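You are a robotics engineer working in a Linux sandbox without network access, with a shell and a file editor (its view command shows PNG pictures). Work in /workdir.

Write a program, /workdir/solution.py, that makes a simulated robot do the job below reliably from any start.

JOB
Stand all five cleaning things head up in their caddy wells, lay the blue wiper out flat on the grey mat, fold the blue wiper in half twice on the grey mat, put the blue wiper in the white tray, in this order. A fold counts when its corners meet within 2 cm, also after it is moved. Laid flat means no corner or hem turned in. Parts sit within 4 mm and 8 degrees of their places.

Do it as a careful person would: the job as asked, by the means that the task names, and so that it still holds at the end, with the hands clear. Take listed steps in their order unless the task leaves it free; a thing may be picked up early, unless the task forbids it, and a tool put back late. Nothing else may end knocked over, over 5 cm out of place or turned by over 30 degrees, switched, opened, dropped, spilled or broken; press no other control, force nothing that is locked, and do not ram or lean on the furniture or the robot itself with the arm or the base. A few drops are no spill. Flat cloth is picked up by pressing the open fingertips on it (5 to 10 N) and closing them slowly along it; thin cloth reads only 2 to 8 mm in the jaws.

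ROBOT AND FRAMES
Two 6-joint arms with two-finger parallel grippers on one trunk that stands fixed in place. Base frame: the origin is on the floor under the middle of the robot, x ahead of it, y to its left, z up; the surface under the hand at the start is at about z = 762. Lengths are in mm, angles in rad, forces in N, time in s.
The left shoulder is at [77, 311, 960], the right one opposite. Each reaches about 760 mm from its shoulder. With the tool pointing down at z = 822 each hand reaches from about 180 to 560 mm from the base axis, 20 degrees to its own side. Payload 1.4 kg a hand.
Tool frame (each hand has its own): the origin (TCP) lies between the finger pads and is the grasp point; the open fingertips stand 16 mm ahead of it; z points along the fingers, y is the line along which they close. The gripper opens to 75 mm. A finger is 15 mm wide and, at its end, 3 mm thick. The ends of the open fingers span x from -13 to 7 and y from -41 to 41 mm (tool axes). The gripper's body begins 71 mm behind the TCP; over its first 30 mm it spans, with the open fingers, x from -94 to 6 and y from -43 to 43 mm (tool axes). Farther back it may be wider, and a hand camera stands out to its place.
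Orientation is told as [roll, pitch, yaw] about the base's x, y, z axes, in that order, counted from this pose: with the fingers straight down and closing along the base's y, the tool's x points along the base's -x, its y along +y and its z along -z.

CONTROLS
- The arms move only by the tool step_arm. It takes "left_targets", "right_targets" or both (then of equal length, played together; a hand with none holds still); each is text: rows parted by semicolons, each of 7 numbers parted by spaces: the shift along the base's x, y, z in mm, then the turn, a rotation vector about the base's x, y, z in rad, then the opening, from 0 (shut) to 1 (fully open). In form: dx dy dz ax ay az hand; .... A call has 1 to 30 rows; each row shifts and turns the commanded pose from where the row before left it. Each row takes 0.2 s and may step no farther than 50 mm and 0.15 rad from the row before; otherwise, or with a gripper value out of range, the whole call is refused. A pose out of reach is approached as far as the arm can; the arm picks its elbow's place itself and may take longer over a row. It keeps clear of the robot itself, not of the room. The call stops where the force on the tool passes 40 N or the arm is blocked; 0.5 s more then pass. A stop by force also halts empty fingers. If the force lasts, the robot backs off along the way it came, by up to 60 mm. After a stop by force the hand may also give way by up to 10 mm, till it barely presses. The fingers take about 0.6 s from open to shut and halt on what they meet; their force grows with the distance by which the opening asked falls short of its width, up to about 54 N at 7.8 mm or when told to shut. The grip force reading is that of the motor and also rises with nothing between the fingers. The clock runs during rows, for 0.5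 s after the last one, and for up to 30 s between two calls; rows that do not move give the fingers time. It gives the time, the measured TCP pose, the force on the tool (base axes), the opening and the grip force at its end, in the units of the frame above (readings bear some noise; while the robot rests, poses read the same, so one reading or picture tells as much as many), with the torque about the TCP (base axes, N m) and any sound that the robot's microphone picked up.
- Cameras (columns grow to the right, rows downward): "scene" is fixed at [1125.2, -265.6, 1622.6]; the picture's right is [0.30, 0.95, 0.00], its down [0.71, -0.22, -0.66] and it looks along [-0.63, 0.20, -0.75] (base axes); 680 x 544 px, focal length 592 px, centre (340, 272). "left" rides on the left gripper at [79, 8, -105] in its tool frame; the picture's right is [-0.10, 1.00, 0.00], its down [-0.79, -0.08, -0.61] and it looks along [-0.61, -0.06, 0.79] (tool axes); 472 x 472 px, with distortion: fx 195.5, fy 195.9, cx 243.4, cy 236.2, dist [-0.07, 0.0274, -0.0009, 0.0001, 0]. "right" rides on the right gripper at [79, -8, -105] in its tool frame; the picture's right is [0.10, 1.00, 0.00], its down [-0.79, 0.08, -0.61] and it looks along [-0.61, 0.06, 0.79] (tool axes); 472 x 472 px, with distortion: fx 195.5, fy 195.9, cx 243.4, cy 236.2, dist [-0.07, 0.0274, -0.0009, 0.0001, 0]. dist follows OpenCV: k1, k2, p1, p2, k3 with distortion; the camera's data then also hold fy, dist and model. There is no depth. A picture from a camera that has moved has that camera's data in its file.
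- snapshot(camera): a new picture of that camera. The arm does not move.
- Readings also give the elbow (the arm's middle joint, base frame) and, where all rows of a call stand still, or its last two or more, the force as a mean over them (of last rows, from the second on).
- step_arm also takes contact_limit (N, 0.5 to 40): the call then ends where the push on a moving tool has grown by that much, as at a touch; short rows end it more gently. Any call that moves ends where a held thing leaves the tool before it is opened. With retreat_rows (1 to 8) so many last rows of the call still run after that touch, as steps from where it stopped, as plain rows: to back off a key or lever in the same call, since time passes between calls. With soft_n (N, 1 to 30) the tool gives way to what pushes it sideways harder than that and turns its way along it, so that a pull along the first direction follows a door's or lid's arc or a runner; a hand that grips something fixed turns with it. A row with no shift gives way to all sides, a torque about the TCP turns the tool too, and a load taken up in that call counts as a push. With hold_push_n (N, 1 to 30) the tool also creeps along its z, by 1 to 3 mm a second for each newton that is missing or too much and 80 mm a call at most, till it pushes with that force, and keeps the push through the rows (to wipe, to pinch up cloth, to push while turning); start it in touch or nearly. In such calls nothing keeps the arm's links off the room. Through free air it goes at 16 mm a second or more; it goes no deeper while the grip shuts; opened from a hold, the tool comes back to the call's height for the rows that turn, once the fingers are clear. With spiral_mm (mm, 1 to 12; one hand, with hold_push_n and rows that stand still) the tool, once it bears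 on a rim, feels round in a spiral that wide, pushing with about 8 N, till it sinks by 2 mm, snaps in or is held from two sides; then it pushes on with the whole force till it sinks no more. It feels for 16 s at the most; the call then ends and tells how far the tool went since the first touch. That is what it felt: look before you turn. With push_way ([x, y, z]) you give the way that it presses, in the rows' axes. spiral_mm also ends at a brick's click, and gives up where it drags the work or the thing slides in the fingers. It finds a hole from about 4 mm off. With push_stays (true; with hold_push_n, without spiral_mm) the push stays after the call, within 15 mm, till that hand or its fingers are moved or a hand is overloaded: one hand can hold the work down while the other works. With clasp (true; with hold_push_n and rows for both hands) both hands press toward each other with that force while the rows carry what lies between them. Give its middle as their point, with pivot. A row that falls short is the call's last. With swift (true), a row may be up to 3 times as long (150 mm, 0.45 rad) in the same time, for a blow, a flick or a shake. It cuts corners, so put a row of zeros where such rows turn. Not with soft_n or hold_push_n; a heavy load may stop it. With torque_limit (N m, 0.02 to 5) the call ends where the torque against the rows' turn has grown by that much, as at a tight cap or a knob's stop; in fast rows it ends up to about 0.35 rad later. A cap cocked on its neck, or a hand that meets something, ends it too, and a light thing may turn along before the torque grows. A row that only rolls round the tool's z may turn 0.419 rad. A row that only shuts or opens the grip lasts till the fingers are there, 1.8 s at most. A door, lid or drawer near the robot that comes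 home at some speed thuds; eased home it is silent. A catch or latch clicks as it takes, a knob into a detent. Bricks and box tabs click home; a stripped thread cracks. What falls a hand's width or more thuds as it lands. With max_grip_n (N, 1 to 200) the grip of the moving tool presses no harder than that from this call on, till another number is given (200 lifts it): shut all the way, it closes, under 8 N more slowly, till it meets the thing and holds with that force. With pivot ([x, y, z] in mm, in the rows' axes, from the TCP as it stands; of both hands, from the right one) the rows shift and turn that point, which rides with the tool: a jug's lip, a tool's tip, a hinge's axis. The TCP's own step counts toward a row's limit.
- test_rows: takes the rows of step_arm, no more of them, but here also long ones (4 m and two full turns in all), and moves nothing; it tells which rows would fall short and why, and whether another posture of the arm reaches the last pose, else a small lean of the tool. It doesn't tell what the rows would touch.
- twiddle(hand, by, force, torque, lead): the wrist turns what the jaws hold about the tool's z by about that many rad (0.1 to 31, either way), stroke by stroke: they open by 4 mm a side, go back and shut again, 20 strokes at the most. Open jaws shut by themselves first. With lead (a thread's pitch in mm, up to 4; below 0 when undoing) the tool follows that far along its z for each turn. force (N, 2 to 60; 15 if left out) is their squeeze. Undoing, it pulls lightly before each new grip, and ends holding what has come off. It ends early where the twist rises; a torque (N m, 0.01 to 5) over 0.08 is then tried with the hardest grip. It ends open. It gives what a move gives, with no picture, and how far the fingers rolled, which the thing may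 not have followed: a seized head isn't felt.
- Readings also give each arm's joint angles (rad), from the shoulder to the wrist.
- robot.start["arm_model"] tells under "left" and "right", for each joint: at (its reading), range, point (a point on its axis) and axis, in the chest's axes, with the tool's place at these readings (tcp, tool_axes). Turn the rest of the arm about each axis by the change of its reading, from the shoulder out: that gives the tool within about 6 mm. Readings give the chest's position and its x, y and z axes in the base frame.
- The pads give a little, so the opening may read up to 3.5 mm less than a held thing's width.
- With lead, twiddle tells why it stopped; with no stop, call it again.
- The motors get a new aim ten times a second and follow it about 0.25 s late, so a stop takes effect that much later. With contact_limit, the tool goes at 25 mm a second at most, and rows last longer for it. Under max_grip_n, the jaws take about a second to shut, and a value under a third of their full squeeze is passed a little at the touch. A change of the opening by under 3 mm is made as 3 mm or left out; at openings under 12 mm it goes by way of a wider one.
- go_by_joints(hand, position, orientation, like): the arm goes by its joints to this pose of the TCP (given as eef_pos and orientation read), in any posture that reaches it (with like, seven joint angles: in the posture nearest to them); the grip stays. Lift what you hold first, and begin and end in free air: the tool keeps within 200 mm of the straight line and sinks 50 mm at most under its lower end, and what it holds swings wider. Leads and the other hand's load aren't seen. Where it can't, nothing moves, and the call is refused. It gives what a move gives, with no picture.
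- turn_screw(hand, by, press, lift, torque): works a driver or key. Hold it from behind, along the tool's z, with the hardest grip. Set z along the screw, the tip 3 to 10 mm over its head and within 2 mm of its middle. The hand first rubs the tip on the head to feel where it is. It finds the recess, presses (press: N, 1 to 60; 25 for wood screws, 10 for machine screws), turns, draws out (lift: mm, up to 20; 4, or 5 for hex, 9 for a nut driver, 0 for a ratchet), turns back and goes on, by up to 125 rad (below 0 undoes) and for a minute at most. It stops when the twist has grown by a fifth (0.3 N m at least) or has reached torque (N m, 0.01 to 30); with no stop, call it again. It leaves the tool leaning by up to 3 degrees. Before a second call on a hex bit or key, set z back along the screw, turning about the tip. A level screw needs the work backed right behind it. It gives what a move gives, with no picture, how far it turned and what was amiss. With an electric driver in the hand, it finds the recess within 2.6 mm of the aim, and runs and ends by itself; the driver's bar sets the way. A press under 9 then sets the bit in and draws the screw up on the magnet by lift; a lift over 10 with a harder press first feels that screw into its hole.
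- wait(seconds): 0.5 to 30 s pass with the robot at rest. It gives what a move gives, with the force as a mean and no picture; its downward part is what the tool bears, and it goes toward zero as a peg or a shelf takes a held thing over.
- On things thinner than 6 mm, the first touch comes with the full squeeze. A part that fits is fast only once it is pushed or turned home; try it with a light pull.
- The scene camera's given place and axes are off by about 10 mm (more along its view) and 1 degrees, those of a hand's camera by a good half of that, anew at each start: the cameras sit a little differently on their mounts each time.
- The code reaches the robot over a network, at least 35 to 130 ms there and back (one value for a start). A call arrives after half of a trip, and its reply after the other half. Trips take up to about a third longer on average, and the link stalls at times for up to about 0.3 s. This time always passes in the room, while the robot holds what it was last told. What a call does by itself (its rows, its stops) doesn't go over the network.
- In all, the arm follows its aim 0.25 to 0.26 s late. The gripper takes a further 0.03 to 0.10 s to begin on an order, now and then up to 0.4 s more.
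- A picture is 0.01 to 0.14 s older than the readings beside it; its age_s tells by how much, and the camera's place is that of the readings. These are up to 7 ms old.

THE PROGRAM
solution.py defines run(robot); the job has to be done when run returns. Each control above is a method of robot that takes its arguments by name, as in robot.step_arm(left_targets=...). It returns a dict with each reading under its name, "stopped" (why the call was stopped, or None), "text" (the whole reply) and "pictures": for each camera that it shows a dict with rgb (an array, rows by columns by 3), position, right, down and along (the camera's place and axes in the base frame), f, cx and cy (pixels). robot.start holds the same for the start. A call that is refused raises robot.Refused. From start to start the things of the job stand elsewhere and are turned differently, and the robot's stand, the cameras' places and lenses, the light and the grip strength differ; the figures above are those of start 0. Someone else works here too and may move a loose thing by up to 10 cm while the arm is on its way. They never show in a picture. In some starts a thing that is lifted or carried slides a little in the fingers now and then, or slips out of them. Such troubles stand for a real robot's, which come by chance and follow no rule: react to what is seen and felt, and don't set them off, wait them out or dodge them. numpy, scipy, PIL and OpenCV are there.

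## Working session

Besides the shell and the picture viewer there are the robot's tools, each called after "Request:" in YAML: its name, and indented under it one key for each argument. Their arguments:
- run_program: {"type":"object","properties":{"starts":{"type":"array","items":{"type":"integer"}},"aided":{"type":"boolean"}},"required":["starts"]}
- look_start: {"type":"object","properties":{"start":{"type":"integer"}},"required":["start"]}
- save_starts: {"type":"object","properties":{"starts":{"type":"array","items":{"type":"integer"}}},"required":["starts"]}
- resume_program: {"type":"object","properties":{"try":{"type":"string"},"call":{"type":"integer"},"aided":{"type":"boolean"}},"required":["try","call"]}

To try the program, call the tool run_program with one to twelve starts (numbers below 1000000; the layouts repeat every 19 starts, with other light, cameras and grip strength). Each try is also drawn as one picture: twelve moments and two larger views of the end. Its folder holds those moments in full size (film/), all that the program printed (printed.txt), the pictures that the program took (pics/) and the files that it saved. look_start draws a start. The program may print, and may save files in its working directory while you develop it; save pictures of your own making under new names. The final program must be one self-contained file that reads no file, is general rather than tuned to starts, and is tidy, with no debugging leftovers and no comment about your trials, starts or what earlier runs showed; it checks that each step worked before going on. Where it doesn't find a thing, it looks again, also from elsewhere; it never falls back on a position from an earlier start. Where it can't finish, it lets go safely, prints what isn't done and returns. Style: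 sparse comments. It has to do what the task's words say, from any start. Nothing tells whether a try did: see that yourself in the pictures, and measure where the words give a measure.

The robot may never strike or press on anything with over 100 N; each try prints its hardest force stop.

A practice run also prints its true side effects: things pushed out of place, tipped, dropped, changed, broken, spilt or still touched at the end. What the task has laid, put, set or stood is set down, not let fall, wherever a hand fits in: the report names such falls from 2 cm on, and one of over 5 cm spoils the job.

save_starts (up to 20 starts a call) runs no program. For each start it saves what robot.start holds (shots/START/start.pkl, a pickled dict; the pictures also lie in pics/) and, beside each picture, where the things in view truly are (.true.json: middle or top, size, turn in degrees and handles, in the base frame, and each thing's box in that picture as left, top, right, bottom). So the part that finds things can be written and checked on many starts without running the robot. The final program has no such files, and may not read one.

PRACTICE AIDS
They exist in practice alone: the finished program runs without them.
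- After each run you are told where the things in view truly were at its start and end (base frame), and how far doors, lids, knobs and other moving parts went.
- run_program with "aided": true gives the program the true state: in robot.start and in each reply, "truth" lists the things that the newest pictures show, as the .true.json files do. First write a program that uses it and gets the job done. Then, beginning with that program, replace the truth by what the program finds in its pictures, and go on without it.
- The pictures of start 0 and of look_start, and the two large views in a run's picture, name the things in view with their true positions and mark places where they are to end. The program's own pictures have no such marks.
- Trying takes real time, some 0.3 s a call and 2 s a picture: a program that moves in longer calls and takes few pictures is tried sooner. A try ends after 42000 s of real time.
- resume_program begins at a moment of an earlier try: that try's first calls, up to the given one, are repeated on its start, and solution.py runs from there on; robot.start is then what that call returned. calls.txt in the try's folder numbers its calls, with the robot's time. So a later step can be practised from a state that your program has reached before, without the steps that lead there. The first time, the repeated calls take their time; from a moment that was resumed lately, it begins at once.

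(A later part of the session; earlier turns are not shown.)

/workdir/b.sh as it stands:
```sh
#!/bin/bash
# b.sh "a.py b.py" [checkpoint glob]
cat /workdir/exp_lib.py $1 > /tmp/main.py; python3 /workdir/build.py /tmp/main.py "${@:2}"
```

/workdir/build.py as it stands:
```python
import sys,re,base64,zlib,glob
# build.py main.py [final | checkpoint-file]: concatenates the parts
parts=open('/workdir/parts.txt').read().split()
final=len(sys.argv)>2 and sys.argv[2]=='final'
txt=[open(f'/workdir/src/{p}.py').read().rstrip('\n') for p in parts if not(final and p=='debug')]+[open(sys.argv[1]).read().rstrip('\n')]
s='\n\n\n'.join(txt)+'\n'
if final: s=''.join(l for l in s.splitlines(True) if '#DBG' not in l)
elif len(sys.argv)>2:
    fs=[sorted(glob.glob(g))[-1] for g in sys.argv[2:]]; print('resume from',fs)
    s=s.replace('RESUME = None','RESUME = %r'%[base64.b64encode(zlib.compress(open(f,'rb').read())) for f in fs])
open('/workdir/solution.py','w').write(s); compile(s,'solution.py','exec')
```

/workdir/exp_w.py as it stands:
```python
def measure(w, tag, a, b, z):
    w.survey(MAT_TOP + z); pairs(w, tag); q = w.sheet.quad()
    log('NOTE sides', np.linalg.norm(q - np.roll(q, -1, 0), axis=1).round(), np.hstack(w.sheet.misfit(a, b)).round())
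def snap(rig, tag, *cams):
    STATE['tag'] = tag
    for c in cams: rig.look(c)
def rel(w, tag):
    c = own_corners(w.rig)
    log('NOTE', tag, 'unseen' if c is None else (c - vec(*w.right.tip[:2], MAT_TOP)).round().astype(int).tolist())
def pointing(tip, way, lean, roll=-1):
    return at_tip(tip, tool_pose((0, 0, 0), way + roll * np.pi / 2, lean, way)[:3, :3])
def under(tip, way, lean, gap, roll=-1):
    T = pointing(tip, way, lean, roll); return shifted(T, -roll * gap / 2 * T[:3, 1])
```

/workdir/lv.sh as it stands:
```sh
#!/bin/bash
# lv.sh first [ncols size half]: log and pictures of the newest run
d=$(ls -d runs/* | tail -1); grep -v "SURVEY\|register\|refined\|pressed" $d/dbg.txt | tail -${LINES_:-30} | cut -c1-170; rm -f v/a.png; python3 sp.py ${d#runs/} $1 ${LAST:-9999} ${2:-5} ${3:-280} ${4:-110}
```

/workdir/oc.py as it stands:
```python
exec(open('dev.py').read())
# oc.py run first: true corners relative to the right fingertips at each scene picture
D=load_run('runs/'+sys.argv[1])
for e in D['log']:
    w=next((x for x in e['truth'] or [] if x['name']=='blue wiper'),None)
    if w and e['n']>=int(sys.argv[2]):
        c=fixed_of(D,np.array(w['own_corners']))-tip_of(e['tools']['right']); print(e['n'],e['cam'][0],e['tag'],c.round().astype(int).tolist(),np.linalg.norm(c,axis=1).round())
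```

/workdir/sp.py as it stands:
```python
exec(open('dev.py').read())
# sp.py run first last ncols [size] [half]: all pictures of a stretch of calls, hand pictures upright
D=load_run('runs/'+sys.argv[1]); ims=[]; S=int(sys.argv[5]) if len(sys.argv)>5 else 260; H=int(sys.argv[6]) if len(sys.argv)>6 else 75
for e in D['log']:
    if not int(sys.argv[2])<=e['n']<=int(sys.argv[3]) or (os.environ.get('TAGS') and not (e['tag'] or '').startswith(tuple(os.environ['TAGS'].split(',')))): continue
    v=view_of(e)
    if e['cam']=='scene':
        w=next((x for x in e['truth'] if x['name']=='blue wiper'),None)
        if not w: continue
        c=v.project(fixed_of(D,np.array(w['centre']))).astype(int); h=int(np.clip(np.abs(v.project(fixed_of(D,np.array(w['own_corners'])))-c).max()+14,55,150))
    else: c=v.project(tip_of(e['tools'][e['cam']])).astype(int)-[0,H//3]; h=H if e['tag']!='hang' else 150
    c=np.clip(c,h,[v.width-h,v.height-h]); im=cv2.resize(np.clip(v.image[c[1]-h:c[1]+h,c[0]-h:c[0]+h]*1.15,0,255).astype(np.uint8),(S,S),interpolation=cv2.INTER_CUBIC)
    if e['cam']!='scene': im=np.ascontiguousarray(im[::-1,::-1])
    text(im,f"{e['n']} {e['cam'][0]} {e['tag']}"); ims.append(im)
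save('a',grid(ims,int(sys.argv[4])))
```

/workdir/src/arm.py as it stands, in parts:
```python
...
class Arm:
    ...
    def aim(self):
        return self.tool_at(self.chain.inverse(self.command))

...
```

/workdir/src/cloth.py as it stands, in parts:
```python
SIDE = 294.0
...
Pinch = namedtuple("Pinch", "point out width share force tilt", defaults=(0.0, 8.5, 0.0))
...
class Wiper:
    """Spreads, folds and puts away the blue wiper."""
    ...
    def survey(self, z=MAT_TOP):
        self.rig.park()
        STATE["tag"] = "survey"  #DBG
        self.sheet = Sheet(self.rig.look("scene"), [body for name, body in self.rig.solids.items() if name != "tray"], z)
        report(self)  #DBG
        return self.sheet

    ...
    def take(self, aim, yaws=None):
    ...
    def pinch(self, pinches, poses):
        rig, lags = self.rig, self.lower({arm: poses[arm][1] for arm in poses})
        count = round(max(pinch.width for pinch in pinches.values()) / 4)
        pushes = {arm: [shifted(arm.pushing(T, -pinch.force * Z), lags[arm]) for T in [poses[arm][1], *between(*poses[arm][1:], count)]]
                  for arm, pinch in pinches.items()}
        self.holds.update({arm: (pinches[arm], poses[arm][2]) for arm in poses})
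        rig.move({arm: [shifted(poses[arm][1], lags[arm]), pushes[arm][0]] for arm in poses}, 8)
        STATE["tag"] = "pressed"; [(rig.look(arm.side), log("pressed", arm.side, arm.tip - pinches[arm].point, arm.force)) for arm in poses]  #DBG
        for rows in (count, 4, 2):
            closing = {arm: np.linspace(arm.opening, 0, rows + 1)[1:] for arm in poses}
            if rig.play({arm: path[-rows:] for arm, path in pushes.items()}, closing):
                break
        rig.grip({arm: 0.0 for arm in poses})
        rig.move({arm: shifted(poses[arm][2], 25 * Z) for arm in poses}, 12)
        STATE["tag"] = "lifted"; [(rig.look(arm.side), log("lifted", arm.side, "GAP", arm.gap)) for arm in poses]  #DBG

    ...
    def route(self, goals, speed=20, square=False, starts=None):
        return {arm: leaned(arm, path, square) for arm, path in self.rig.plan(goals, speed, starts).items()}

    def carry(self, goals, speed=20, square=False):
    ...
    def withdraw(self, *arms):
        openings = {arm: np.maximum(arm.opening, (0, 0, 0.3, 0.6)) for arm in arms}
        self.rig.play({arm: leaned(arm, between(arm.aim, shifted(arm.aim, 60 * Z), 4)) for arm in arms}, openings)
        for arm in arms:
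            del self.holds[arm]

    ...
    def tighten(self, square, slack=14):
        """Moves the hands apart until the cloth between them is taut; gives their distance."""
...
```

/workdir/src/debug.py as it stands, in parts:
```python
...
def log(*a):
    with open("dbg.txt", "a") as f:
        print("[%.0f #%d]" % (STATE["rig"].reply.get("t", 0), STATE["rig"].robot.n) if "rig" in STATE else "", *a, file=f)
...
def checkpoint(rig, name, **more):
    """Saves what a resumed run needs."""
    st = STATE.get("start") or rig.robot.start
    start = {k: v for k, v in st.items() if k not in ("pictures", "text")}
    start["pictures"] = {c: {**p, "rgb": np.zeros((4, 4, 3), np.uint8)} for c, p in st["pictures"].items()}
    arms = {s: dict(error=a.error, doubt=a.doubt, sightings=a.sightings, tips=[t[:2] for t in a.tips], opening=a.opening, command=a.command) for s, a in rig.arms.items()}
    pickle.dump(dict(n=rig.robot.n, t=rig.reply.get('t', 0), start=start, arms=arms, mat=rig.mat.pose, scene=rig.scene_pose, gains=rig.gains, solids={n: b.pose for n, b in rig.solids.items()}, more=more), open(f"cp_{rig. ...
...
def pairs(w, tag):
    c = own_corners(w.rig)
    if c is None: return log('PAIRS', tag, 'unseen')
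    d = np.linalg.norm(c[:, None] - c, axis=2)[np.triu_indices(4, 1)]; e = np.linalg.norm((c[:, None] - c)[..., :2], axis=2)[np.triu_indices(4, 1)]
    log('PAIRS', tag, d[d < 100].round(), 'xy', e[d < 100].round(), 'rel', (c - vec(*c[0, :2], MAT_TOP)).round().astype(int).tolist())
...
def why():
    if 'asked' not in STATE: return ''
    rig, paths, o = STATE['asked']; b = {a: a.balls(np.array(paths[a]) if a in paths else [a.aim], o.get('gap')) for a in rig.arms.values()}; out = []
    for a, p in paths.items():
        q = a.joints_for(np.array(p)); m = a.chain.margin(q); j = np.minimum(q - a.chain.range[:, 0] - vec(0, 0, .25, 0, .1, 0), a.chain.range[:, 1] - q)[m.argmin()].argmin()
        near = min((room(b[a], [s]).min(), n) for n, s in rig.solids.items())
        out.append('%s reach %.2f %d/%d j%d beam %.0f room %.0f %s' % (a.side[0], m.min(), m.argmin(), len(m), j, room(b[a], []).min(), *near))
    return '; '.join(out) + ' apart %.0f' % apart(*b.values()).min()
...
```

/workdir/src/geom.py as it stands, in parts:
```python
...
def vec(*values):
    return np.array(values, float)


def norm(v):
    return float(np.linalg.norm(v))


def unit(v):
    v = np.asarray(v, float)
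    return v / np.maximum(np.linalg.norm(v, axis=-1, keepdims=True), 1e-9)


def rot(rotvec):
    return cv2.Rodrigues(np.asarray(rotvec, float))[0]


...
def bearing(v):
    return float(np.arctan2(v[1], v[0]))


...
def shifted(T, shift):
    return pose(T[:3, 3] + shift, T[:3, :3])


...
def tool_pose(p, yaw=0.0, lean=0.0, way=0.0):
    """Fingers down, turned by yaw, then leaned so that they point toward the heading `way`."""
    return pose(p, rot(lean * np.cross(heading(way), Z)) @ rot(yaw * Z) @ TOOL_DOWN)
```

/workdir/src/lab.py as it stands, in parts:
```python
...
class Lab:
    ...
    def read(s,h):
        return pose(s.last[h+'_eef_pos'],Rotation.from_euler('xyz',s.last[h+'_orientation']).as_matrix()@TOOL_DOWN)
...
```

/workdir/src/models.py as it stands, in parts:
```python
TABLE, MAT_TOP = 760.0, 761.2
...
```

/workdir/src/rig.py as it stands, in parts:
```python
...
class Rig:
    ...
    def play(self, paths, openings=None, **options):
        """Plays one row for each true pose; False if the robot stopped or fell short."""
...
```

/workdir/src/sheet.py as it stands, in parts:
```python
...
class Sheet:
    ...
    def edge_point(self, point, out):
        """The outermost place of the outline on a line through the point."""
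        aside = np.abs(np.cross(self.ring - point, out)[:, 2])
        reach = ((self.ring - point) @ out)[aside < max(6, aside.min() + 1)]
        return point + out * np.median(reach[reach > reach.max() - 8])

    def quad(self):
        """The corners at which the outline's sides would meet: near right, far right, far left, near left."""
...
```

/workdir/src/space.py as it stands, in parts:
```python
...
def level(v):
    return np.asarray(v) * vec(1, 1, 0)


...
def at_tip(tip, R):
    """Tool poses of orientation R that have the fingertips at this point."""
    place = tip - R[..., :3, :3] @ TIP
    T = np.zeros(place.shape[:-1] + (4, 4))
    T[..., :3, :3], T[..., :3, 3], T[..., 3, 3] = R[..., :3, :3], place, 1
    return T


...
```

View /workdir/v/a.png

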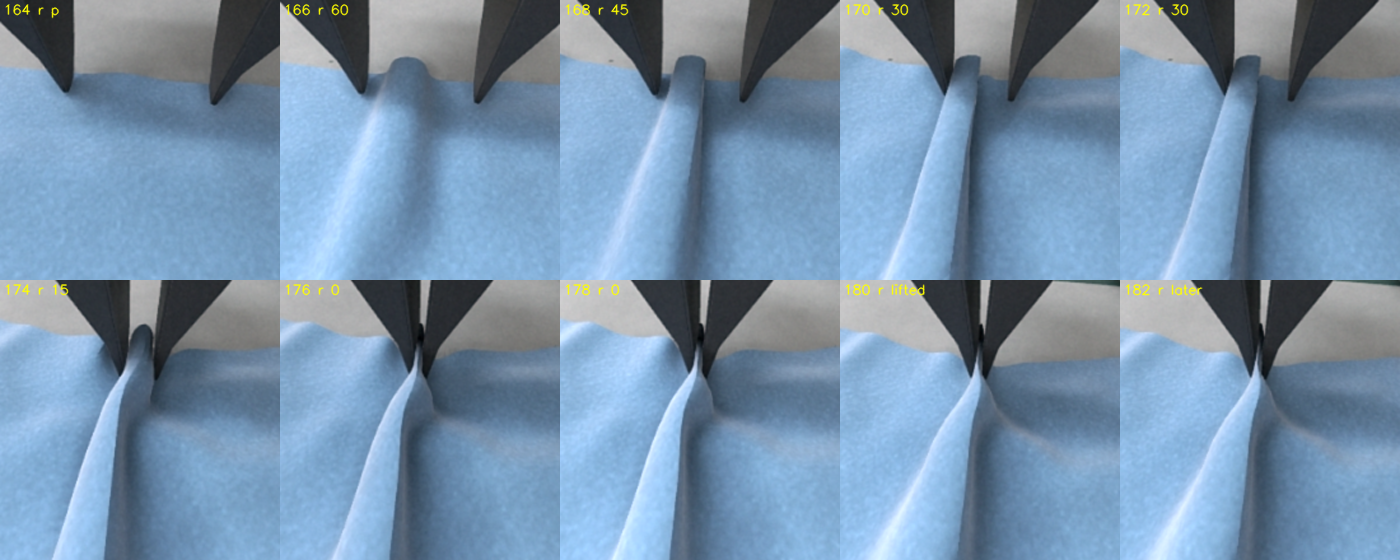

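```bash
cd /workdir
python3 - <<'E'
s=open('/workdir/src/cloth.py').read()
s=s.replace("count = round(max(pinch.width for pinch in pinches.values()) / 4)","count = max(7, round(max(pinch.width for pinch in pinches.values()) / 7.5))")
open('/workdir/src/cloth.py','w').write(s)
E
cat > exp_u.py <<'E'
def tilted(tip, tilt, way=X, lean=0):
    return at_tip(tip, rot(tilt * way) @ tool_pose((0, 0, 0), bearing(way), lean, bearing(way))[:3, :3])
def fold_again(w, depth, lean):
    rig, R = w.rig, w.right
    def middle(sheet):
        q = sheet.quad(); near, far = (q[0] + q[3]) / 2, (q[1] + q[2]) / 2; way = unit(far - near)
        return {R: Pinch(far - depth * way, np.cross(Z, way), 75, 0, 9)}
    w.take(middle, {R: 0.0}); spot = w.holds[R][0].point
    w.carry({R: [tilted(spot + 60 * Z, 0, X, lean / 2), tilted(spot + (DROP + 25) * Z, 0, X, lean)]}, 15); snap(rig, 'hang', 'scene', 'right')
    end = vec(spot[0], -40, MAT_TOP); drop, drag = DROP, 70
    steps = ((drop + drag - 10, drop + 12, 0.2), (drop + drag - 80, drop - 21, 0.5), (drag - 25, 40, 0.9), (drag - 50, 22, 1.1), (0, 14, 1.15))
    path = [tilted(end + vec(0, back, z), tilt, X, lean) for back, z, tilt in steps]
    w.carry({R: path[:1]}, 18); w.carry({R: path[1:2]}, 15); snap(rig, 'touch', 'scene'); w.carry({R: path[2:]}, 15); snap(rig, 'down', 'scene', 'right')
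    rig.play(w.route({R: [R.aim, shifted(R.aim, -50 * R.aim[:3, 2])]}, 8), {R: 0.25})
    w.withdraw(R)
def main(rig):
    w = Wiper(rig); w.survey(MAT_TOP + 2); pairs(w, 'half')
    try: fold_again(w, DEPTH, LEAN)
    except Trouble as t: log('TROUBLE', t, why()); return
    measure(w, 'quarter', SIDE / 2, SIDE / 2, 4); checkpoint(rig, 'quarter')
DEPTH, LEAN, DROP = 65, 0, 120
E
./b.sh "exp_w.py exp_u.py" runs/057_start7/cp_0159_half.pkl
```

```text
resume from ['runs/057_start7/cp_0159_half.pkl']
```

Request:
resume_program:
  try: "057_start7"
  call: 159
  aided: true

```text
start 7: the program ran to its end; ended at 283 s after 16 calls; force stops 0; side effects: esd wiper is still touched; picture: runs/072_start7/film.png
truly, at the start (base frame, mm): cleaning caddy middle [527.0, 471.0, 778.0], turned -147.0 degrees; alcohol dispenser middle [405.0, 338.0, 806.0], turned -57.0 degrees; swab tube middle [371.0, 465.0, 803.0], turned -90.0 degrees; flux pen middle [244.0, 432.0, 777.0], turned 0.0 degrees; board brush middle [288.0, 425.0, 776.0], turned -3.0 degrees; cleaning gel bottle middle [229.0, 342.0, 804.0], turned -93.0 degrees; blue wiper middle [313.0, -239.0, 779.0], its own corners [[264.0, -199.0, 761.0], [279.0, -318.0, 770.0], [318.0, -296.0, 789.0], [380.0, -165.0, 761.0]], 27% lying open; grey mat top [405.0, 100.0, 762.0], turned -90.0 degrees; wiper tray top [618.0, -209.0, 764.0], turned -77.0 degrees; white tray middle [618.0, -209.0, 772.0], turned -77.0 degrees
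truly, at the end (base frame, mm): cleaning caddy middle [527.0, 471.0, 778.0], turned -147.0 degrees; alcohol dispenser middle [405.0, 338.0, 806.0], turned -57.0 degrees; swab tube middle [371.0, 465.0, 803.0], turned -90.0 degrees; flux pen middle [244.0, 432.0, 777.0], turned 0.0 degrees; board brush middle [288.0, 425.0, 776.0], turned -3.0 degrees; cleaning gel bottle middle [229.0, 342.0, 804.0], turned -93.0 degrees; blue wiper middle [399.0, 78.0, 811.0], its own corners [[472.0, 115.0, 763.0], [472.0, 117.0, 763.0], [481.0, 69.0, 763.0], [463.0, 90.0, 763.0]], 16% lying open; grey mat top [405.0, 100.0, 762.0], turned -90.0 degrees; wiper tray top [618.0, -209.0, 764.0], turned -77.0 degrees; white tray middle [618.0, -209.0, 772.0], turned -77.0 degrees
```

```bash
cd /workdir && ./lv.sh 166 7 220; python3 oc.py 072_start7 166; cp v/a.png v/b.png; sed -i 's/^DEPTH, LEAN, DROP = .*/DEPTH, LEAN, DROP = 18, 0.5, 160/' exp_u.py; ./b.sh "exp_w.py exp_u.py" runs/057_start7/cp_0159_half.pkl
```

```text
[261 #160] PAIRS half [4. 7.] xy [4. 6.] rel [[0, 0, 3], [1, -4, 3], [9, -288, 3], [3, -290, 0]]
[276 #169] lifted right GAP 2.2
[282 #175] TROUBLE there is no room to carry the blue wiper r reach 0.36 15/16 j4 beam 111 room -5 tray apart 336
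169 r lifted [[63, 116, -17], [64, 113, -17], [75, -98, -18], [64, -108, -19]] [133. 131. 124. 127.]
171 s hang [[76, 15, -109], [77, 16, -106], [81, 0, -98], [63, -9, -115]] [134. 132. 127. 131.]
172 r hang [[75, 0, -110], [77, 8, -106], [81, -2, -98], [63, -11, -115]] [133. 131. 127. 131.]
175 s touch [[68, 55, -93], [68, 57, -93], [78, 10, -93], [60, 30, -93]] [128. 129. 121. 114.]
resume from ['runs/057_start7/cp_0159_half.pkl']
```

Request:
resume_program:
  try: "057_start7"
  call: 159
  aided: true

```text
start 7: the program ran to its end; ended at 299 s after 24 calls; force stops 0; side effects: none; picture: runs/073_start7/film.png
truly, at the start (base frame, mm): cleaning caddy middle [527.0, 471.0, 778.0], turned -147.0 degrees; alcohol dispenser middle [405.0, 338.0, 806.0], turned -57.0 degrees; swab tube middle [371.0, 465.0, 803.0], turned -90.0 degrees; flux pen middle [244.0, 432.0, 777.0], turned 0.0 degrees; board brush middle [288.0, 425.0, 776.0], turned -3.0 degrees; cleaning gel bottle middle [229.0, 342.0, 804.0], turned -93.0 degrees; blue wiper middle [313.0, -239.0, 779.0], its own corners [[264.0, -199.0, 761.0], [279.0, -318.0, 770.0], [318.0, -296.0, 789.0], [380.0, -165.0, 761.0]], 27% lying open; grey mat top [405.0, 100.0, 762.0], turned -90.0 degrees; wiper tray top [618.0, -209.0, 764.0], turned -77.0 degrees; white tray middle [618.0, -209.0, 772.0], turned -77.0 degrees
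truly, at the end (base frame, mm): cleaning caddy middle [527.0, 471.0, 778.0], turned -147.0 degrees; alcohol dispenser middle [405.0, 338.0, 806.0], turned -57.0 degrees; swab tube middle [371.0, 465.0, 803.0], turned -90.0 degrees; flux pen middle [244.0, 432.0, 777.0], turned 0.0 degrees; board brush middle [288.0, 425.0, 776.0], turned -3.0 degrees; cleaning gel bottle middle [229.0, 342.0, 804.0], turned -93.0 degrees; blue wiper middle [433.0, 23.0, 768.0], its own corners [[521.0, 51.0, 767.0], [518.0, 49.0, 768.0], [526.0, 41.0, 763.0], [526.0, 66.0, 763.0]], 27% lying open; grey mat top [405.0, 100.0, 762.0], turned -90.0 degrees; wiper tray top [619.0, -209.0, 764.0], turned -77.0 degrees
```

```bash
cd /workdir && ./lv.sh 166 7 220; python3 oc.py 073_start7 166; cat > st.py <<'E'
import cv2,sys,numpy as np
ims=[cv2.imread('/workdir/v/%s.png'%n) for n in sys.argv[1:]]; W=max(i.shape[1] for i in ims)
cv2.imwrite('/workdir/v/a.png',np.vstack([np.pad(i,((0,0),(0,W-i.shape[1]),(0,0))) for i in ims]))
E
python3 st.py b a
```

```text
[261 #160] PAIRS half [4. 7.] xy [4. 6.] rel [[0, 0, 3], [1, -4, 3], [9, -288, 3], [3, -290, 0]]
[275 #166] stopped stopped in row 9 (right hand): the held thing left the tool; the commanded pose is now the measured one []
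[280 #170] lifted right GAP 2.5
[299 #183] PAIRS quarter [ 4. 12. 16. 12. 19. 25.] xy [ 4. 11. 16. 11. 19. 25.] rel [[0, 0, 6], [-3, -2, 7], [5, -10, 2], [5, 15, 2]]
[299 #183] NOTE sides [158. 173. 148. 139.] [26.  2.  8. 11. 13.  4.]
170 r lifted [[42, 107, -12], [42, 104, -12], [44, -108, -13], [38, -115, -14]] [116. 113. 118. 122.]
172 s hang [[60, 26, -103], [62, 27, -98], [68, 15, -97], [65, 18, -118]] [122. 119. 119. 136.]
173 r hang [[63, 22, -103], [64, 24, -97], [69, 12, -97], [67, 15, -118]] [122. 118. 119. 136.]
176 s touch [[52, 18, -108], [44, 22, -106], [38, -9, -114], [51, 19, -125]] [121. 117. 120. 136.]
178 s down [[71, 101, -4], [67, 100, -4], [76, 92, -9], [76, 117, -9]] [124. 121. 120. 140.]
179 r down [[71, 101, -4], [67, 100, -4], [76, 92, -9], [76, 117, -9]] [124. 121. 120. 140.]
183 s survey [[245, 501, -222], [242, 499, -221], [250, 492, -226], [250, 517, -226]] [601. 597. 596. 617.]
```

View /workdir/v/a.png

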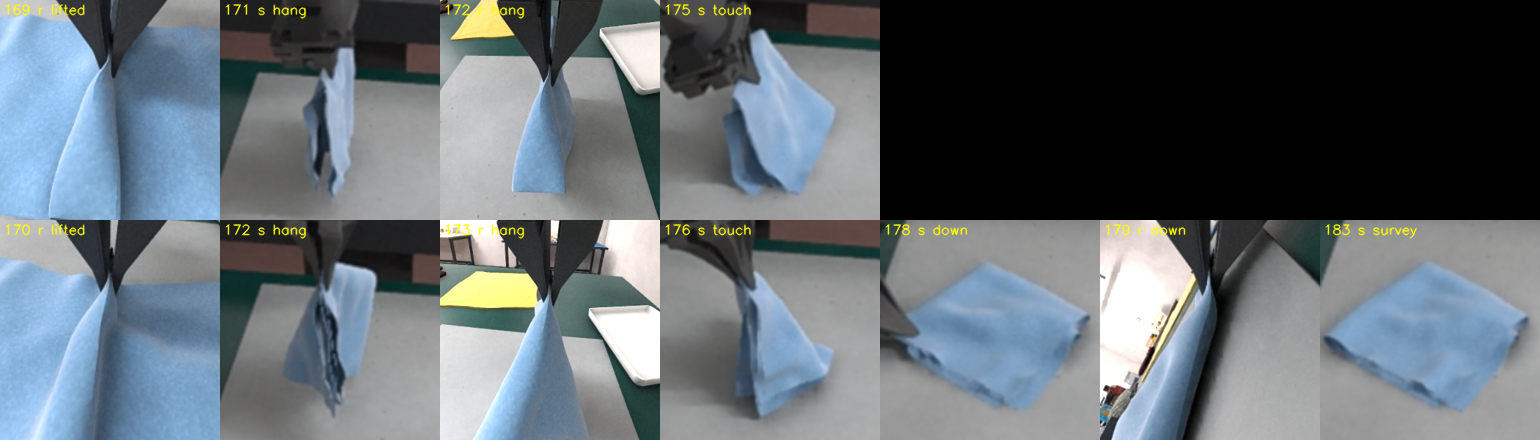

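```bash
cd /workdir
sed -i 's/np.cross(Z, way), 75, 0, 9)/np.cross(Z, way), WIDTH, 0, 11)/; s/^DEPTH, LEAN, DROP = .*/DEPTH, LEAN, DROP, WIDTH = 14, 0.5, 165, 50/; s/vec(spot\[0\], -40, MAT_TOP)/vec(spot[0] - 25, -40, MAT_TOP)/' exp_u.py; ./b.sh "exp_w.py exp_u.py" runs/057_start7/cp_0159_half.pkl
```

```text
resume from ['runs/057_start7/cp_0159_half.pkl']
```

Request:
resume_program:
  try: "057_start7"
  call: 159
  aided: true

```text
start 7: the program ran to its end; ended at 298 s after 23 calls; force stops 0; side effects: none; picture: runs/074_start7/film.png
truly, at the start (base frame, mm): cleaning caddy middle [527.0, 471.0, 778.0], turned -147.0 degrees; alcohol dispenser middle [405.0, 338.0, 806.0], turned -57.0 degrees; swab tube middle [371.0, 465.0, 803.0], turned -90.0 degrees; flux pen middle [244.0, 432.0, 777.0], turned 0.0 degrees; board brush middle [288.0, 425.0, 776.0], turned -3.0 degrees; cleaning gel bottle middle [229.0, 342.0, 804.0], turned -93.0 degrees; blue wiper middle [313.0, -239.0, 779.0], its own corners [[264.0, -199.0, 761.0], [279.0, -318.0, 770.0], [318.0, -296.0, 789.0], [380.0, -165.0, 761.0]], 27% lying open; grey mat top [405.0, 100.0, 762.0], turned -90.0 degrees; wiper tray top [618.0, -209.0, 764.0], turned -77.0 degrees; white tray middle [618.0, -209.0, 772.0], turned -77.0 degrees
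truly, at the end (base frame, mm): cleaning caddy middle [527.0, 471.0, 778.0], turned -147.0 degrees; alcohol dispenser middle [405.0, 338.0, 806.0], turned -57.0 degrees; swab tube middle [371.0, 465.0, 803.0], turned -90.0 degrees; flux pen middle [244.0, 432.0, 777.0], turned 0.0 degrees; board brush middle [288.0, 425.0, 776.0], turned -3.0 degrees; cleaning gel bottle middle [229.0, 342.0, 804.0], turned -93.0 degrees; blue wiper middle [402.0, 29.0, 770.0], its own corners [[478.0, 81.0, 767.0], [475.0, 78.0, 768.0], [505.0, 58.0, 763.0], [485.0, 70.0, 764.0]], 26% lying open; grey mat top [405.0, 100.0, 762.0], turned -90.0 degrees; wiper tray top [618.0, -209.0, 764.0], turned -77.0 degrees
```

```bash
cd /workdir && ./lv.sh 166 7 220; python3 oc.py 074_start7 164; cp v/a.png v/b.png; sed -i 's/^DEPTH, LEAN, DROP, WIDTH = .*/DEPTH, LEAN, DROP, WIDTH = 14, 0.5, 165, 61/' exp_u.py; ./b.sh "exp_w.py exp_u.py" runs/057_start7/cp_0159_half.pkl
```

```text
[261 #160] PAIRS half [4. 7.] xy [4. 6.] rel [[0, 0, 3], [1, -4, 3], [9, -288, 3], [3, -290, 0]]
[277 #169] lifted right GAP 2.2
[297 #182] PAIRS quarter [ 4. 36. 13. 36. 13. 23.] xy [ 4. 35. 13. 36. 13. 23.] rel [[0, 0, 6], [-3, -3, 7], [27, -23, 2], [7, -11, 3]]
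[297 #182] NOTE sides [160. 155. 176. 137.] [29.  7. 20. 14.  8. 16.]
165 r pressed [[10, 146, 1], [12, 142, 1], [20, -142, 0], [14, -144, -2]] [147. 143. 143. 144.]
169 r lifted [[25, 127, -16], [26, 124, -16], [30, -124, -17], [26, -126, -18]] [131. 128. 129. 129.]
171 s hang [[36, 10, -130], [32, 12, -126], [60, -6, -119], [24, 10, -130]] [135. 130. 133. 132.]
172 r hang [[36, 8, -130], [32, 9, -126], [58, -4, -119], [25, 7, -130]] [135. 130. 132. 132.]
175 s touch [[20, 23, -131], [16, 29, -126], [53, -4, -125], [32, 16, -125]] [135. 131. 136. 130.]
177 s down [[47, 131, -10], [44, 128, -9], [75, 109, -14], [54, 120, -13]] [139. 136. 133. 132.]
178 r down [[47, 131, -10], [44, 128, -9], [75, 109, -14], [54, 120, -13]] [139. 136. 133. 132.]
182 s survey [[200, 530, -226], [197, 527, -225], [228, 507, -230], [208, 519, -229]] [610. 606. 602. 604.]
resume from ['runs/057_start7/cp_0159_half.pkl']
```

Request:
resume_program:
  try: "057_start7"
  call: 159
  aided: true

```text
start 7: the program ran to its end; ended at 301 s after 23 calls; force stops 0; side effects: none; picture: runs/075_start7/film.png
truly, at the start (base frame, mm): cleaning caddy middle [527.0, 471.0, 778.0], turned -147.0 degrees; alcohol dispenser middle [405.0, 338.0, 806.0], turned -57.0 degrees; swab tube middle [371.0, 465.0, 803.0], turned -90.0 degrees; flux pen middle [244.0, 432.0, 777.0], turned 0.0 degrees; board brush middle [288.0, 425.0, 776.0], turned -3.0 degrees; cleaning gel bottle middle [229.0, 342.0, 804.0], turned -93.0 degrees; blue wiper middle [313.0, -239.0, 779.0], its own corners [[264.0, -199.0, 761.0], [279.0, -318.0, 770.0], [318.0, -296.0, 789.0], [380.0, -165.0, 761.0]], 27% lying open; grey mat top [405.0, 100.0, 762.0], turned -90.0 degrees; wiper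 tray top [618.0, -209.0, 764.0], turned -77.0 degrees; white tray middle [618.0, -209.0, 772.0], turned -77.0 degrees
truly, at the end (base frame, mm): cleaning caddy middle [527.0, 471.0, 778.0], turned -147.0 degrees; alcohol dispenser middle [405.0, 338.0, 806.0], turned -57.0 degrees; swab tube middle [371.0, 465.0, 803.0], turned -90.0 degrees; flux pen middle [244.0, 432.0, 777.0], turned 0.0 degrees; board brush middle [288.0, 425.0, 776.0], turned -3.0 degrees; cleaning gel bottle middle [229.0, 342.0, 804.0], turned -93.0 degrees; blue wiper middle [398.0, 20.0, 771.0], its own corners [[487.0, 62.0, 765.0], [488.0, 60.0, 766.0], [504.0, 40.0, 763.0], [449.0, 65.0, 763.0]], 27% lying open; grey mat top [405.0, 100.0, 762.0], turned -90.0 degrees; wiper tray top [618.0, -209.0, 764.0], turned -77.0 degrees
```

```bash
cd /workdir && ./lv.sh 166 7 220; python3 oc.py 075_start7 164; python3 st.py b a
```

```text
[261 #160] PAIRS half [4. 7.] xy [4. 6.] rel [[0, 0, 3], [1, -4, 3], [9, -288, 3], [3, -290, 0]]
[281 #169] lifted right GAP 3.2
[301 #182] PAIRS quarter [ 2. 28. 38. 26. 39. 60.] xy [ 2. 28. 38. 26. 39. 60.] rel [[0, 0, 4], [1, -2, 5], [17, -22, 2], [-38, 3, 2]]
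[301 #182] NOTE sides [168. 155. 182. 146.] [35.  5.  4. 17. 13. 11.]
165 r pressed [[11, 148, 1], [12, 144, 1], [20, -140, 1], [14, -142, -2]] [148. 144. 142. 143.]
169 r lifted [[33, 112, -16], [33, 110, -15], [38, -103, -17], [31, -86, -17]] [118. 116. 112.  94.]
171 s hang [[48, -4, -113], [46, -3, -111], [55, -5, -106], [36, -4, -114]] [123. 120. 120. 120.]
172 r hang [[47, -4, -113], [46, -3, -111], [54, -3, -106], [36, -4, -114]] [123. 120. 119. 120.]
175 s touch [[42, 9, -113], [40, 9, -109], [71, 15, -97], [21, 4, -122]] [121. 116. 121. 124.]
177 s down [[57, 110, -11], [58, 109, -11], [74, 88, -14], [19, 114, -14]] [124. 124. 116. 116.]
178 r down [[57, 110, -11], [58, 109, -11], [74, 88, -14], [19, 114, -14]] [124. 124. 116. 116.]
182 s survey [[208, 512, -227], [209, 510, -226], [225, 490, -229], [170, 515, -229]] [598. 596. 586. 588.]
```

View /workdir/v/a.png

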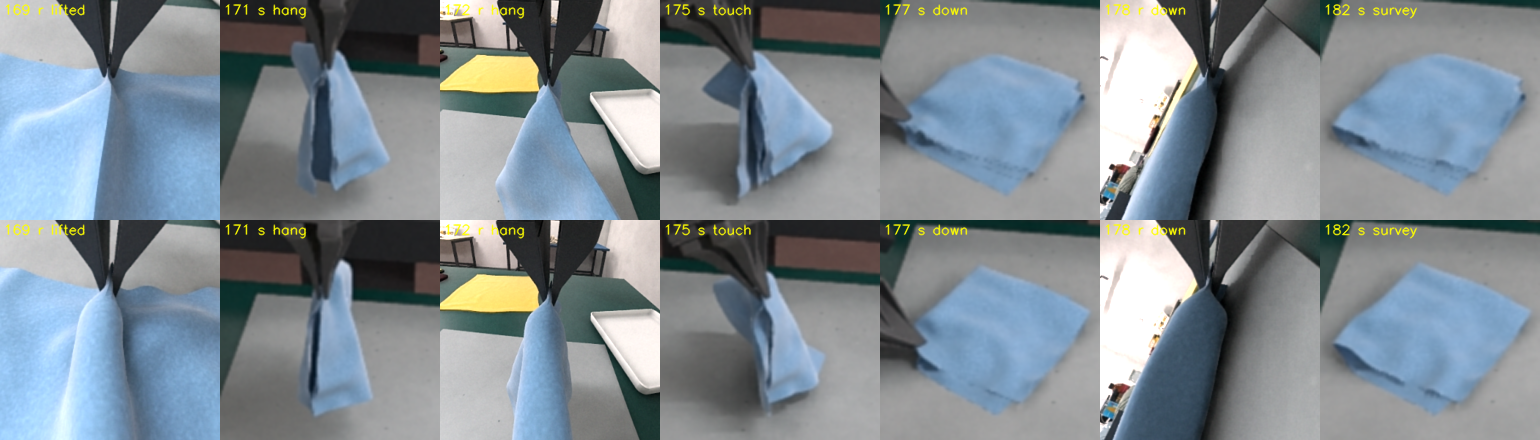

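```bash
cd /workdir
cat > exp_t.py <<'E'
def tilted(tip, tilt, way=X, lean=0):
    return at_tip(tip, rot(tilt * way) @ tool_pose((0, 0, 0), bearing(way), lean, bearing(way))[:3, :3])
def fold_again(w):
    rig, L, R = w.rig, w.left, w.right
    q = w.sheet.quad(); ends = {L: (q[0] + q[3]) / 2, R: (q[1] + q[2]) / 2}; way = unit(ends[R] - ends[L]); along = np.cross(Z, way)
    def at_end(sheet, arm):
        out = -arm.sign * way
        edge = min((sheet.edge_point(ends[arm] + aside * along, out) - ends[arm]) @ out for aside in (-27, 27))
        return {arm: Pinch(ends[arm] + (edge - (10 if arm is L else 14)) * out, along, WIDTH[arm.side], 0, 11)}
    first, second = (R, L) if RFIRST else (L, R)
    w.take(lambda sheet: at_end(sheet, first), {first: 0.0}); snap(rig, 'lifted', 'scene')
    w.carry({first: tilted(w.holds[first][0].point + 24 * Z + 4 * first.sign * along, -1.1 * first.sign, way, 0.1 * (first is L))}, 12); snap(rig, 'tilted', 'scene')
    w.take(lambda sheet: at_end(sheet, second), {second: 0.0})
    span = norm(L.tip - R.tip); middle = level(L.tip + R.tip) / 2 + MAT_TOP * Z
    def both(spot, tilt, way=X):
        return {L: tilted(spot - span / 2 * way, tilt - 1.05, way, 0.1), R: tilted(spot + span / 2 * way, tilt, way)}
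    join = lambda poses: {arm: [p[arm] for p in poses] for arm in (L, R)}
    w.carry(join([both(middle + 50 * Z, 0.55 if RFIRST else 0.3, way), both(middle + 140 * Z, 0.5)]), 15)
    span = w.tighten(False, 7) + 2; snap(rig, 'hang', 'scene')
    end = vec(max(300, w.mat[0] - 175) + span / 2, -50, MAT_TOP); drop, drag = 127, 80
    steps = ((drop + drag - 10, drop + 12, 0.6), (drop + drag - 80, drop - 21, 0.6), (drag - 25, 40, 0.8), (drag - 55, 22, 1.0), (0, 12, 1.05))
    path = [both(end + vec(0, back, z), tilt) for back, z, tilt in steps]
    w.carry(join(path[:1]), 18); w.carry(join(path[1:3]), 15); snap(rig, 'touch', 'scene'); w.carry(join(path[3:]), 15); snap(rig, 'down', 'scene')
    rig.play(w.route({L: [L.aim, shifted(L.aim, vec(-5, -25, 20))], R: [R.aim, shifted(R.aim, vec(10, -35, 8))]}, 8), {L: 0.25, R: 0.25})
    w.withdraw(L, R)
def main(rig):
    w = Wiper(rig); w.survey(MAT_TOP + 2); pairs(w, 'half')
    try: fold_again(w)
    except Trouble as t: log('TROUBLE', t, why()); return
    measure(w, 'quarter', SIDE / 2, SIDE / 2, 4); checkpoint(rig, 'quarter')
RFIRST, WIDTH = True, dict(left=48, right=50)
E
./b.sh "exp_w.py exp_t.py" runs/057_start7/cp_0159_half.pkl
```

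```text
resume from ['runs/057_start7/cp_0159_half.pkl']
```

Request:
resume_program:
  try: "057_start7"
  call: 159
  aided: true

```text
start 7: the program ran to its end; ended at 323 s after 36 calls; force stops 0; side effects: none; picture: runs/076_start7/film.png
truly, at the start (base frame, mm): cleaning caddy middle [527.0, 471.0, 778.0], turned -147.0 degrees; alcohol dispenser middle [405.0, 338.0, 806.0], turned -57.0 degrees; swab tube middle [371.0, 465.0, 803.0], turned -90.0 degrees; flux pen middle [244.0, 432.0, 777.0], turned 0.0 degrees; board brush middle [288.0, 425.0, 776.0], turned -3.0 degrees; cleaning gel bottle middle [229.0, 342.0, 804.0], turned -93.0 degrees; blue wiper middle [313.0, -239.0, 779.0], its own corners [[264.0, -199.0, 761.0], [279.0, -318.0, 770.0], [318.0, -296.0, 789.0], [380.0, -165.0, 761.0]], 27% lying open; grey mat top [405.0, 100.0, 762.0], turned -90.0 degrees; wiper tray top [618.0, -209.0, 764.0], turned -77.0 degrees; white tray middle [618.0, -209.0, 772.0], turned -77.0 degrees
truly, at the end (base frame, mm): cleaning caddy middle [527.0, 471.0, 778.0], turned -147.0 degrees; alcohol dispenser middle [405.0, 338.0, 806.0], turned -57.0 degrees; swab tube middle [371.0, 465.0, 803.0], turned -90.0 degrees; flux pen middle [244.0, 432.0, 777.0], turned 0.0 degrees; board brush middle [288.0, 425.0, 776.0], turned -3.0 degrees; cleaning gel bottle middle [229.0, 342.0, 804.0], turned -93.0 degrees; blue wiper middle [363.0, -11.0, 766.0], its own corners [[413.0, 81.0, 767.0], [434.0, 50.0, 766.0], [422.0, 61.0, 763.0], [402.0, 80.0, 763.0]], 27% lying open; grey mat top [405.0, 100.0, 762.0], turned -90.0 degrees; wiper tray top [618.0, -209.0, 764.0], turned -77.0 degrees
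```

```bash
cd /workdir && TAGS=lifted,tilted,hang,down,survey ./lv.sh 166 7 220; python3 oc.py 076_start7 164; cp v/a.png v/b.png; sed -i 's/^RFIRST, WIDTH = .*/RFIRST, WIDTH = False, dict(left=48, right=42)/' exp_t.py; ./b.sh "exp_w.py exp_t.py" runs/057_start7/cp_0159_half.pkl
```

```text
[261 #160] PAIRS half [4. 7.] xy [4. 6.] rel [[0, 0, 3], [1, -4, 3], [9, -288, 3], [3, -290, 0]]
[278 #169] lifted right GAP 2.2
[299 #182] lifted left GAP 2.5
[304 #184] span 111 [ 2.3 -0.3  0.5] [-6.1 -2.7 -0.5]
[323 #195] PAIRS quarter [37. 22. 12. 17. 44. 28.] xy [37. 22. 11. 16. 44. 28.] rel [[0, 0, 6], [21, -31, 5], [9, -20, 2], [-11, -1, 2]]
[323 #195] NOTE sides [138. 164. 175. 148.] [28.  7.  3.  4. 15.  9.]
165 r pressed [[11, 147, 1], [12, 143, 1], [20, -141, 0], [14, -143, -2]] [147. 143. 143. 144.]
169 r lifted [[24, 127, -16], [31, 102, -18], [28, -125, -18], [22, -127, -19]] [130. 108. 129. 130.]
170 s lifted [[24, 127, -16], [31, 102, -18], [28, -125, -18], [22, -127, -19]] [130. 108. 129. 130.]
173 s tilted [[23, 127, -21], [32, 97, -23], [31, -116, -22], [25, -118, -23]] [131. 105. 122. 123.]
175 l hover [[23, 127, -22], [32, 97, -24], [31, -116, -23], [25, -119, -24]] [131. 105. 122. 124.]
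178 l pressed [[23, 127, -22], [32, 97, -24], [31, -116, -23], [26, -118, -24]] [131. 105. 122. 123.]
182 l lifted [[6, 131, -22], [17, 103, -23], [13, -117, -23], [10, -118, -24]] [132. 107. 120. 121.]
185 s hang [[11, 18, -128], [24, 23, -92], [9, -8, -127], [1, -3, -135]] [130.  98. 127. 135.]
188 s touch [[-1, 127, -38], [20, 94, -38], [7, 102, -41], [-12, 125, -41]] [133. 103. 111. 132.]
190 s down [[-7, 138, -10], [15, 106, -11], [3, 117, -13], [-17, 137, -13]] [138. 108. 118. 138.]
195 s survey [[135, 528, -228], [156, 498, -229], [144, 509, -232], [124, 527, -232]] [591. 570. 577. 589.]
resume from ['runs/057_start7/cp_0159_half.pkl']
```

Request:
resume_program:
  try: "057_start7"
  call: 159
  aided: true

```text
start 7: the program ran to its end; ended at 330 s after 37 calls; force stops 0; side effects: none; picture: runs/077_start7/film.png
truly, at the start (base frame, mm): cleaning caddy middle [527.0, 471.0, 778.0], turned -147.0 degrees; alcohol dispenser middle [405.0, 338.0, 806.0], turned -57.0 degrees; swab tube middle [371.0, 465.0, 803.0], turned -90.0 degrees; flux pen middle [244.0, 432.0, 777.0], turned 0.0 degrees; board brush middle [288.0, 425.0, 776.0], turned -3.0 degrees; cleaning gel bottle middle [229.0, 342.0, 804.0], turned -93.0 degrees; blue wiper middle [313.0, -239.0, 779.0], its own corners [[264.0, -199.0, 761.0], [279.0, -318.0, 770.0], [318.0, -296.0, 789.0], [380.0, -165.0, 761.0]], 27% lying open; grey mat top [405.0, 100.0, 762.0], turned -90.0 degrees; wiper tray top [618.0, -209.0, 764.0], turned -77.0 degrees; white tray middle [618.0, -209.0, 772.0], turned -77.0 degrees
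truly, at the end (base frame, mm): cleaning caddy middle [527.0, 471.0, 778.0], turned -147.0 degrees; alcohol dispenser middle [405.0, 338.0, 806.0], turned -57.0 degrees; swab tube middle [371.0, 465.0, 803.0], turned -90.0 degrees; flux pen middle [244.0, 432.0, 777.0], turned 0.0 degrees; board brush middle [288.0, 425.0, 776.0], turned -3.0 degrees; cleaning gel bottle middle [229.0, 342.0, 804.0], turned -93.0 degrees; blue wiper middle [372.0, -1.0, 766.0], its own corners [[443.0, 78.0, 766.0], [449.0, 52.0, 766.0], [449.0, 50.0, 763.0], [422.0, 79.0, 763.0]], 28% lying open; grey mat top [405.0, 100.0, 762.0], turned -90.0 degrees; wiper tray top [618.0, -209.0, 764.0], turned -77.0 degrees
```

```bash
cd /workdir && TAGS=lifted,tilted,hang,down,survey ./lv.sh 166 7 220; python3 oc.py 077_start7 174; python3 st.py b a
```

```text
[261 #160] PAIRS half [4. 7.] xy [4. 6.] rel [[0, 0, 3], [1, -4, 3], [9, -288, 3], [3, -290, 0]]
[275 #169] lifted left GAP 2.2
[302 #183] lifted right GAP 2.5
[306 #185] span 112 [ 2.7 -0.8  1.3] [-3.4 -1.5 -0.2]
[329 #196] PAIRS quarter [27. 29. 21.  4. 38. 40.] xy [27. 29. 21.  2. 38. 40.] rel [[0, 0, 5], [6, -26, 5], [6, -28, 2], [-21, 1, 2]]
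[329 #196] NOTE sides [152. 158. 166. 150.] [19.  2.  3.  7. 11.  7.]
175 r hover [[-10, 144, -62], [-9, 140, -62], [0, -131, -63], [-4, -133, -65]] [157. 153. 145. 148.]
179 r pressed [[-2, 143, 2], [-1, 139, 2], [8, -132, 1], [4, -134, -1]] [143. 139. 132. 134.]
183 r lifted [[10, 134, -12], [20, 110, -14], [24, -112, -14], [12, -123, -15]] [135. 112. 116. 125.]
186 s hang [[25, 32, -127], [30, 36, -97], [23, 14, -113], [12, 6, -132]] [133. 108. 116. 133.]
189 s touch [[23, 123, -40], [27, 99, -40], [28, 83, -42], [2, 119, -42]] [132. 110.  97. 126.]
191 s down [[24, 135, -11], [29, 108, -10], [29, 107, -13], [3, 135, -13]] [137. 112. 111. 136.]
196 s survey [[166, 526, -228], [173, 500, -228], [173, 498, -231], [145, 527, -231]] [597. 576. 576. 594.]
```

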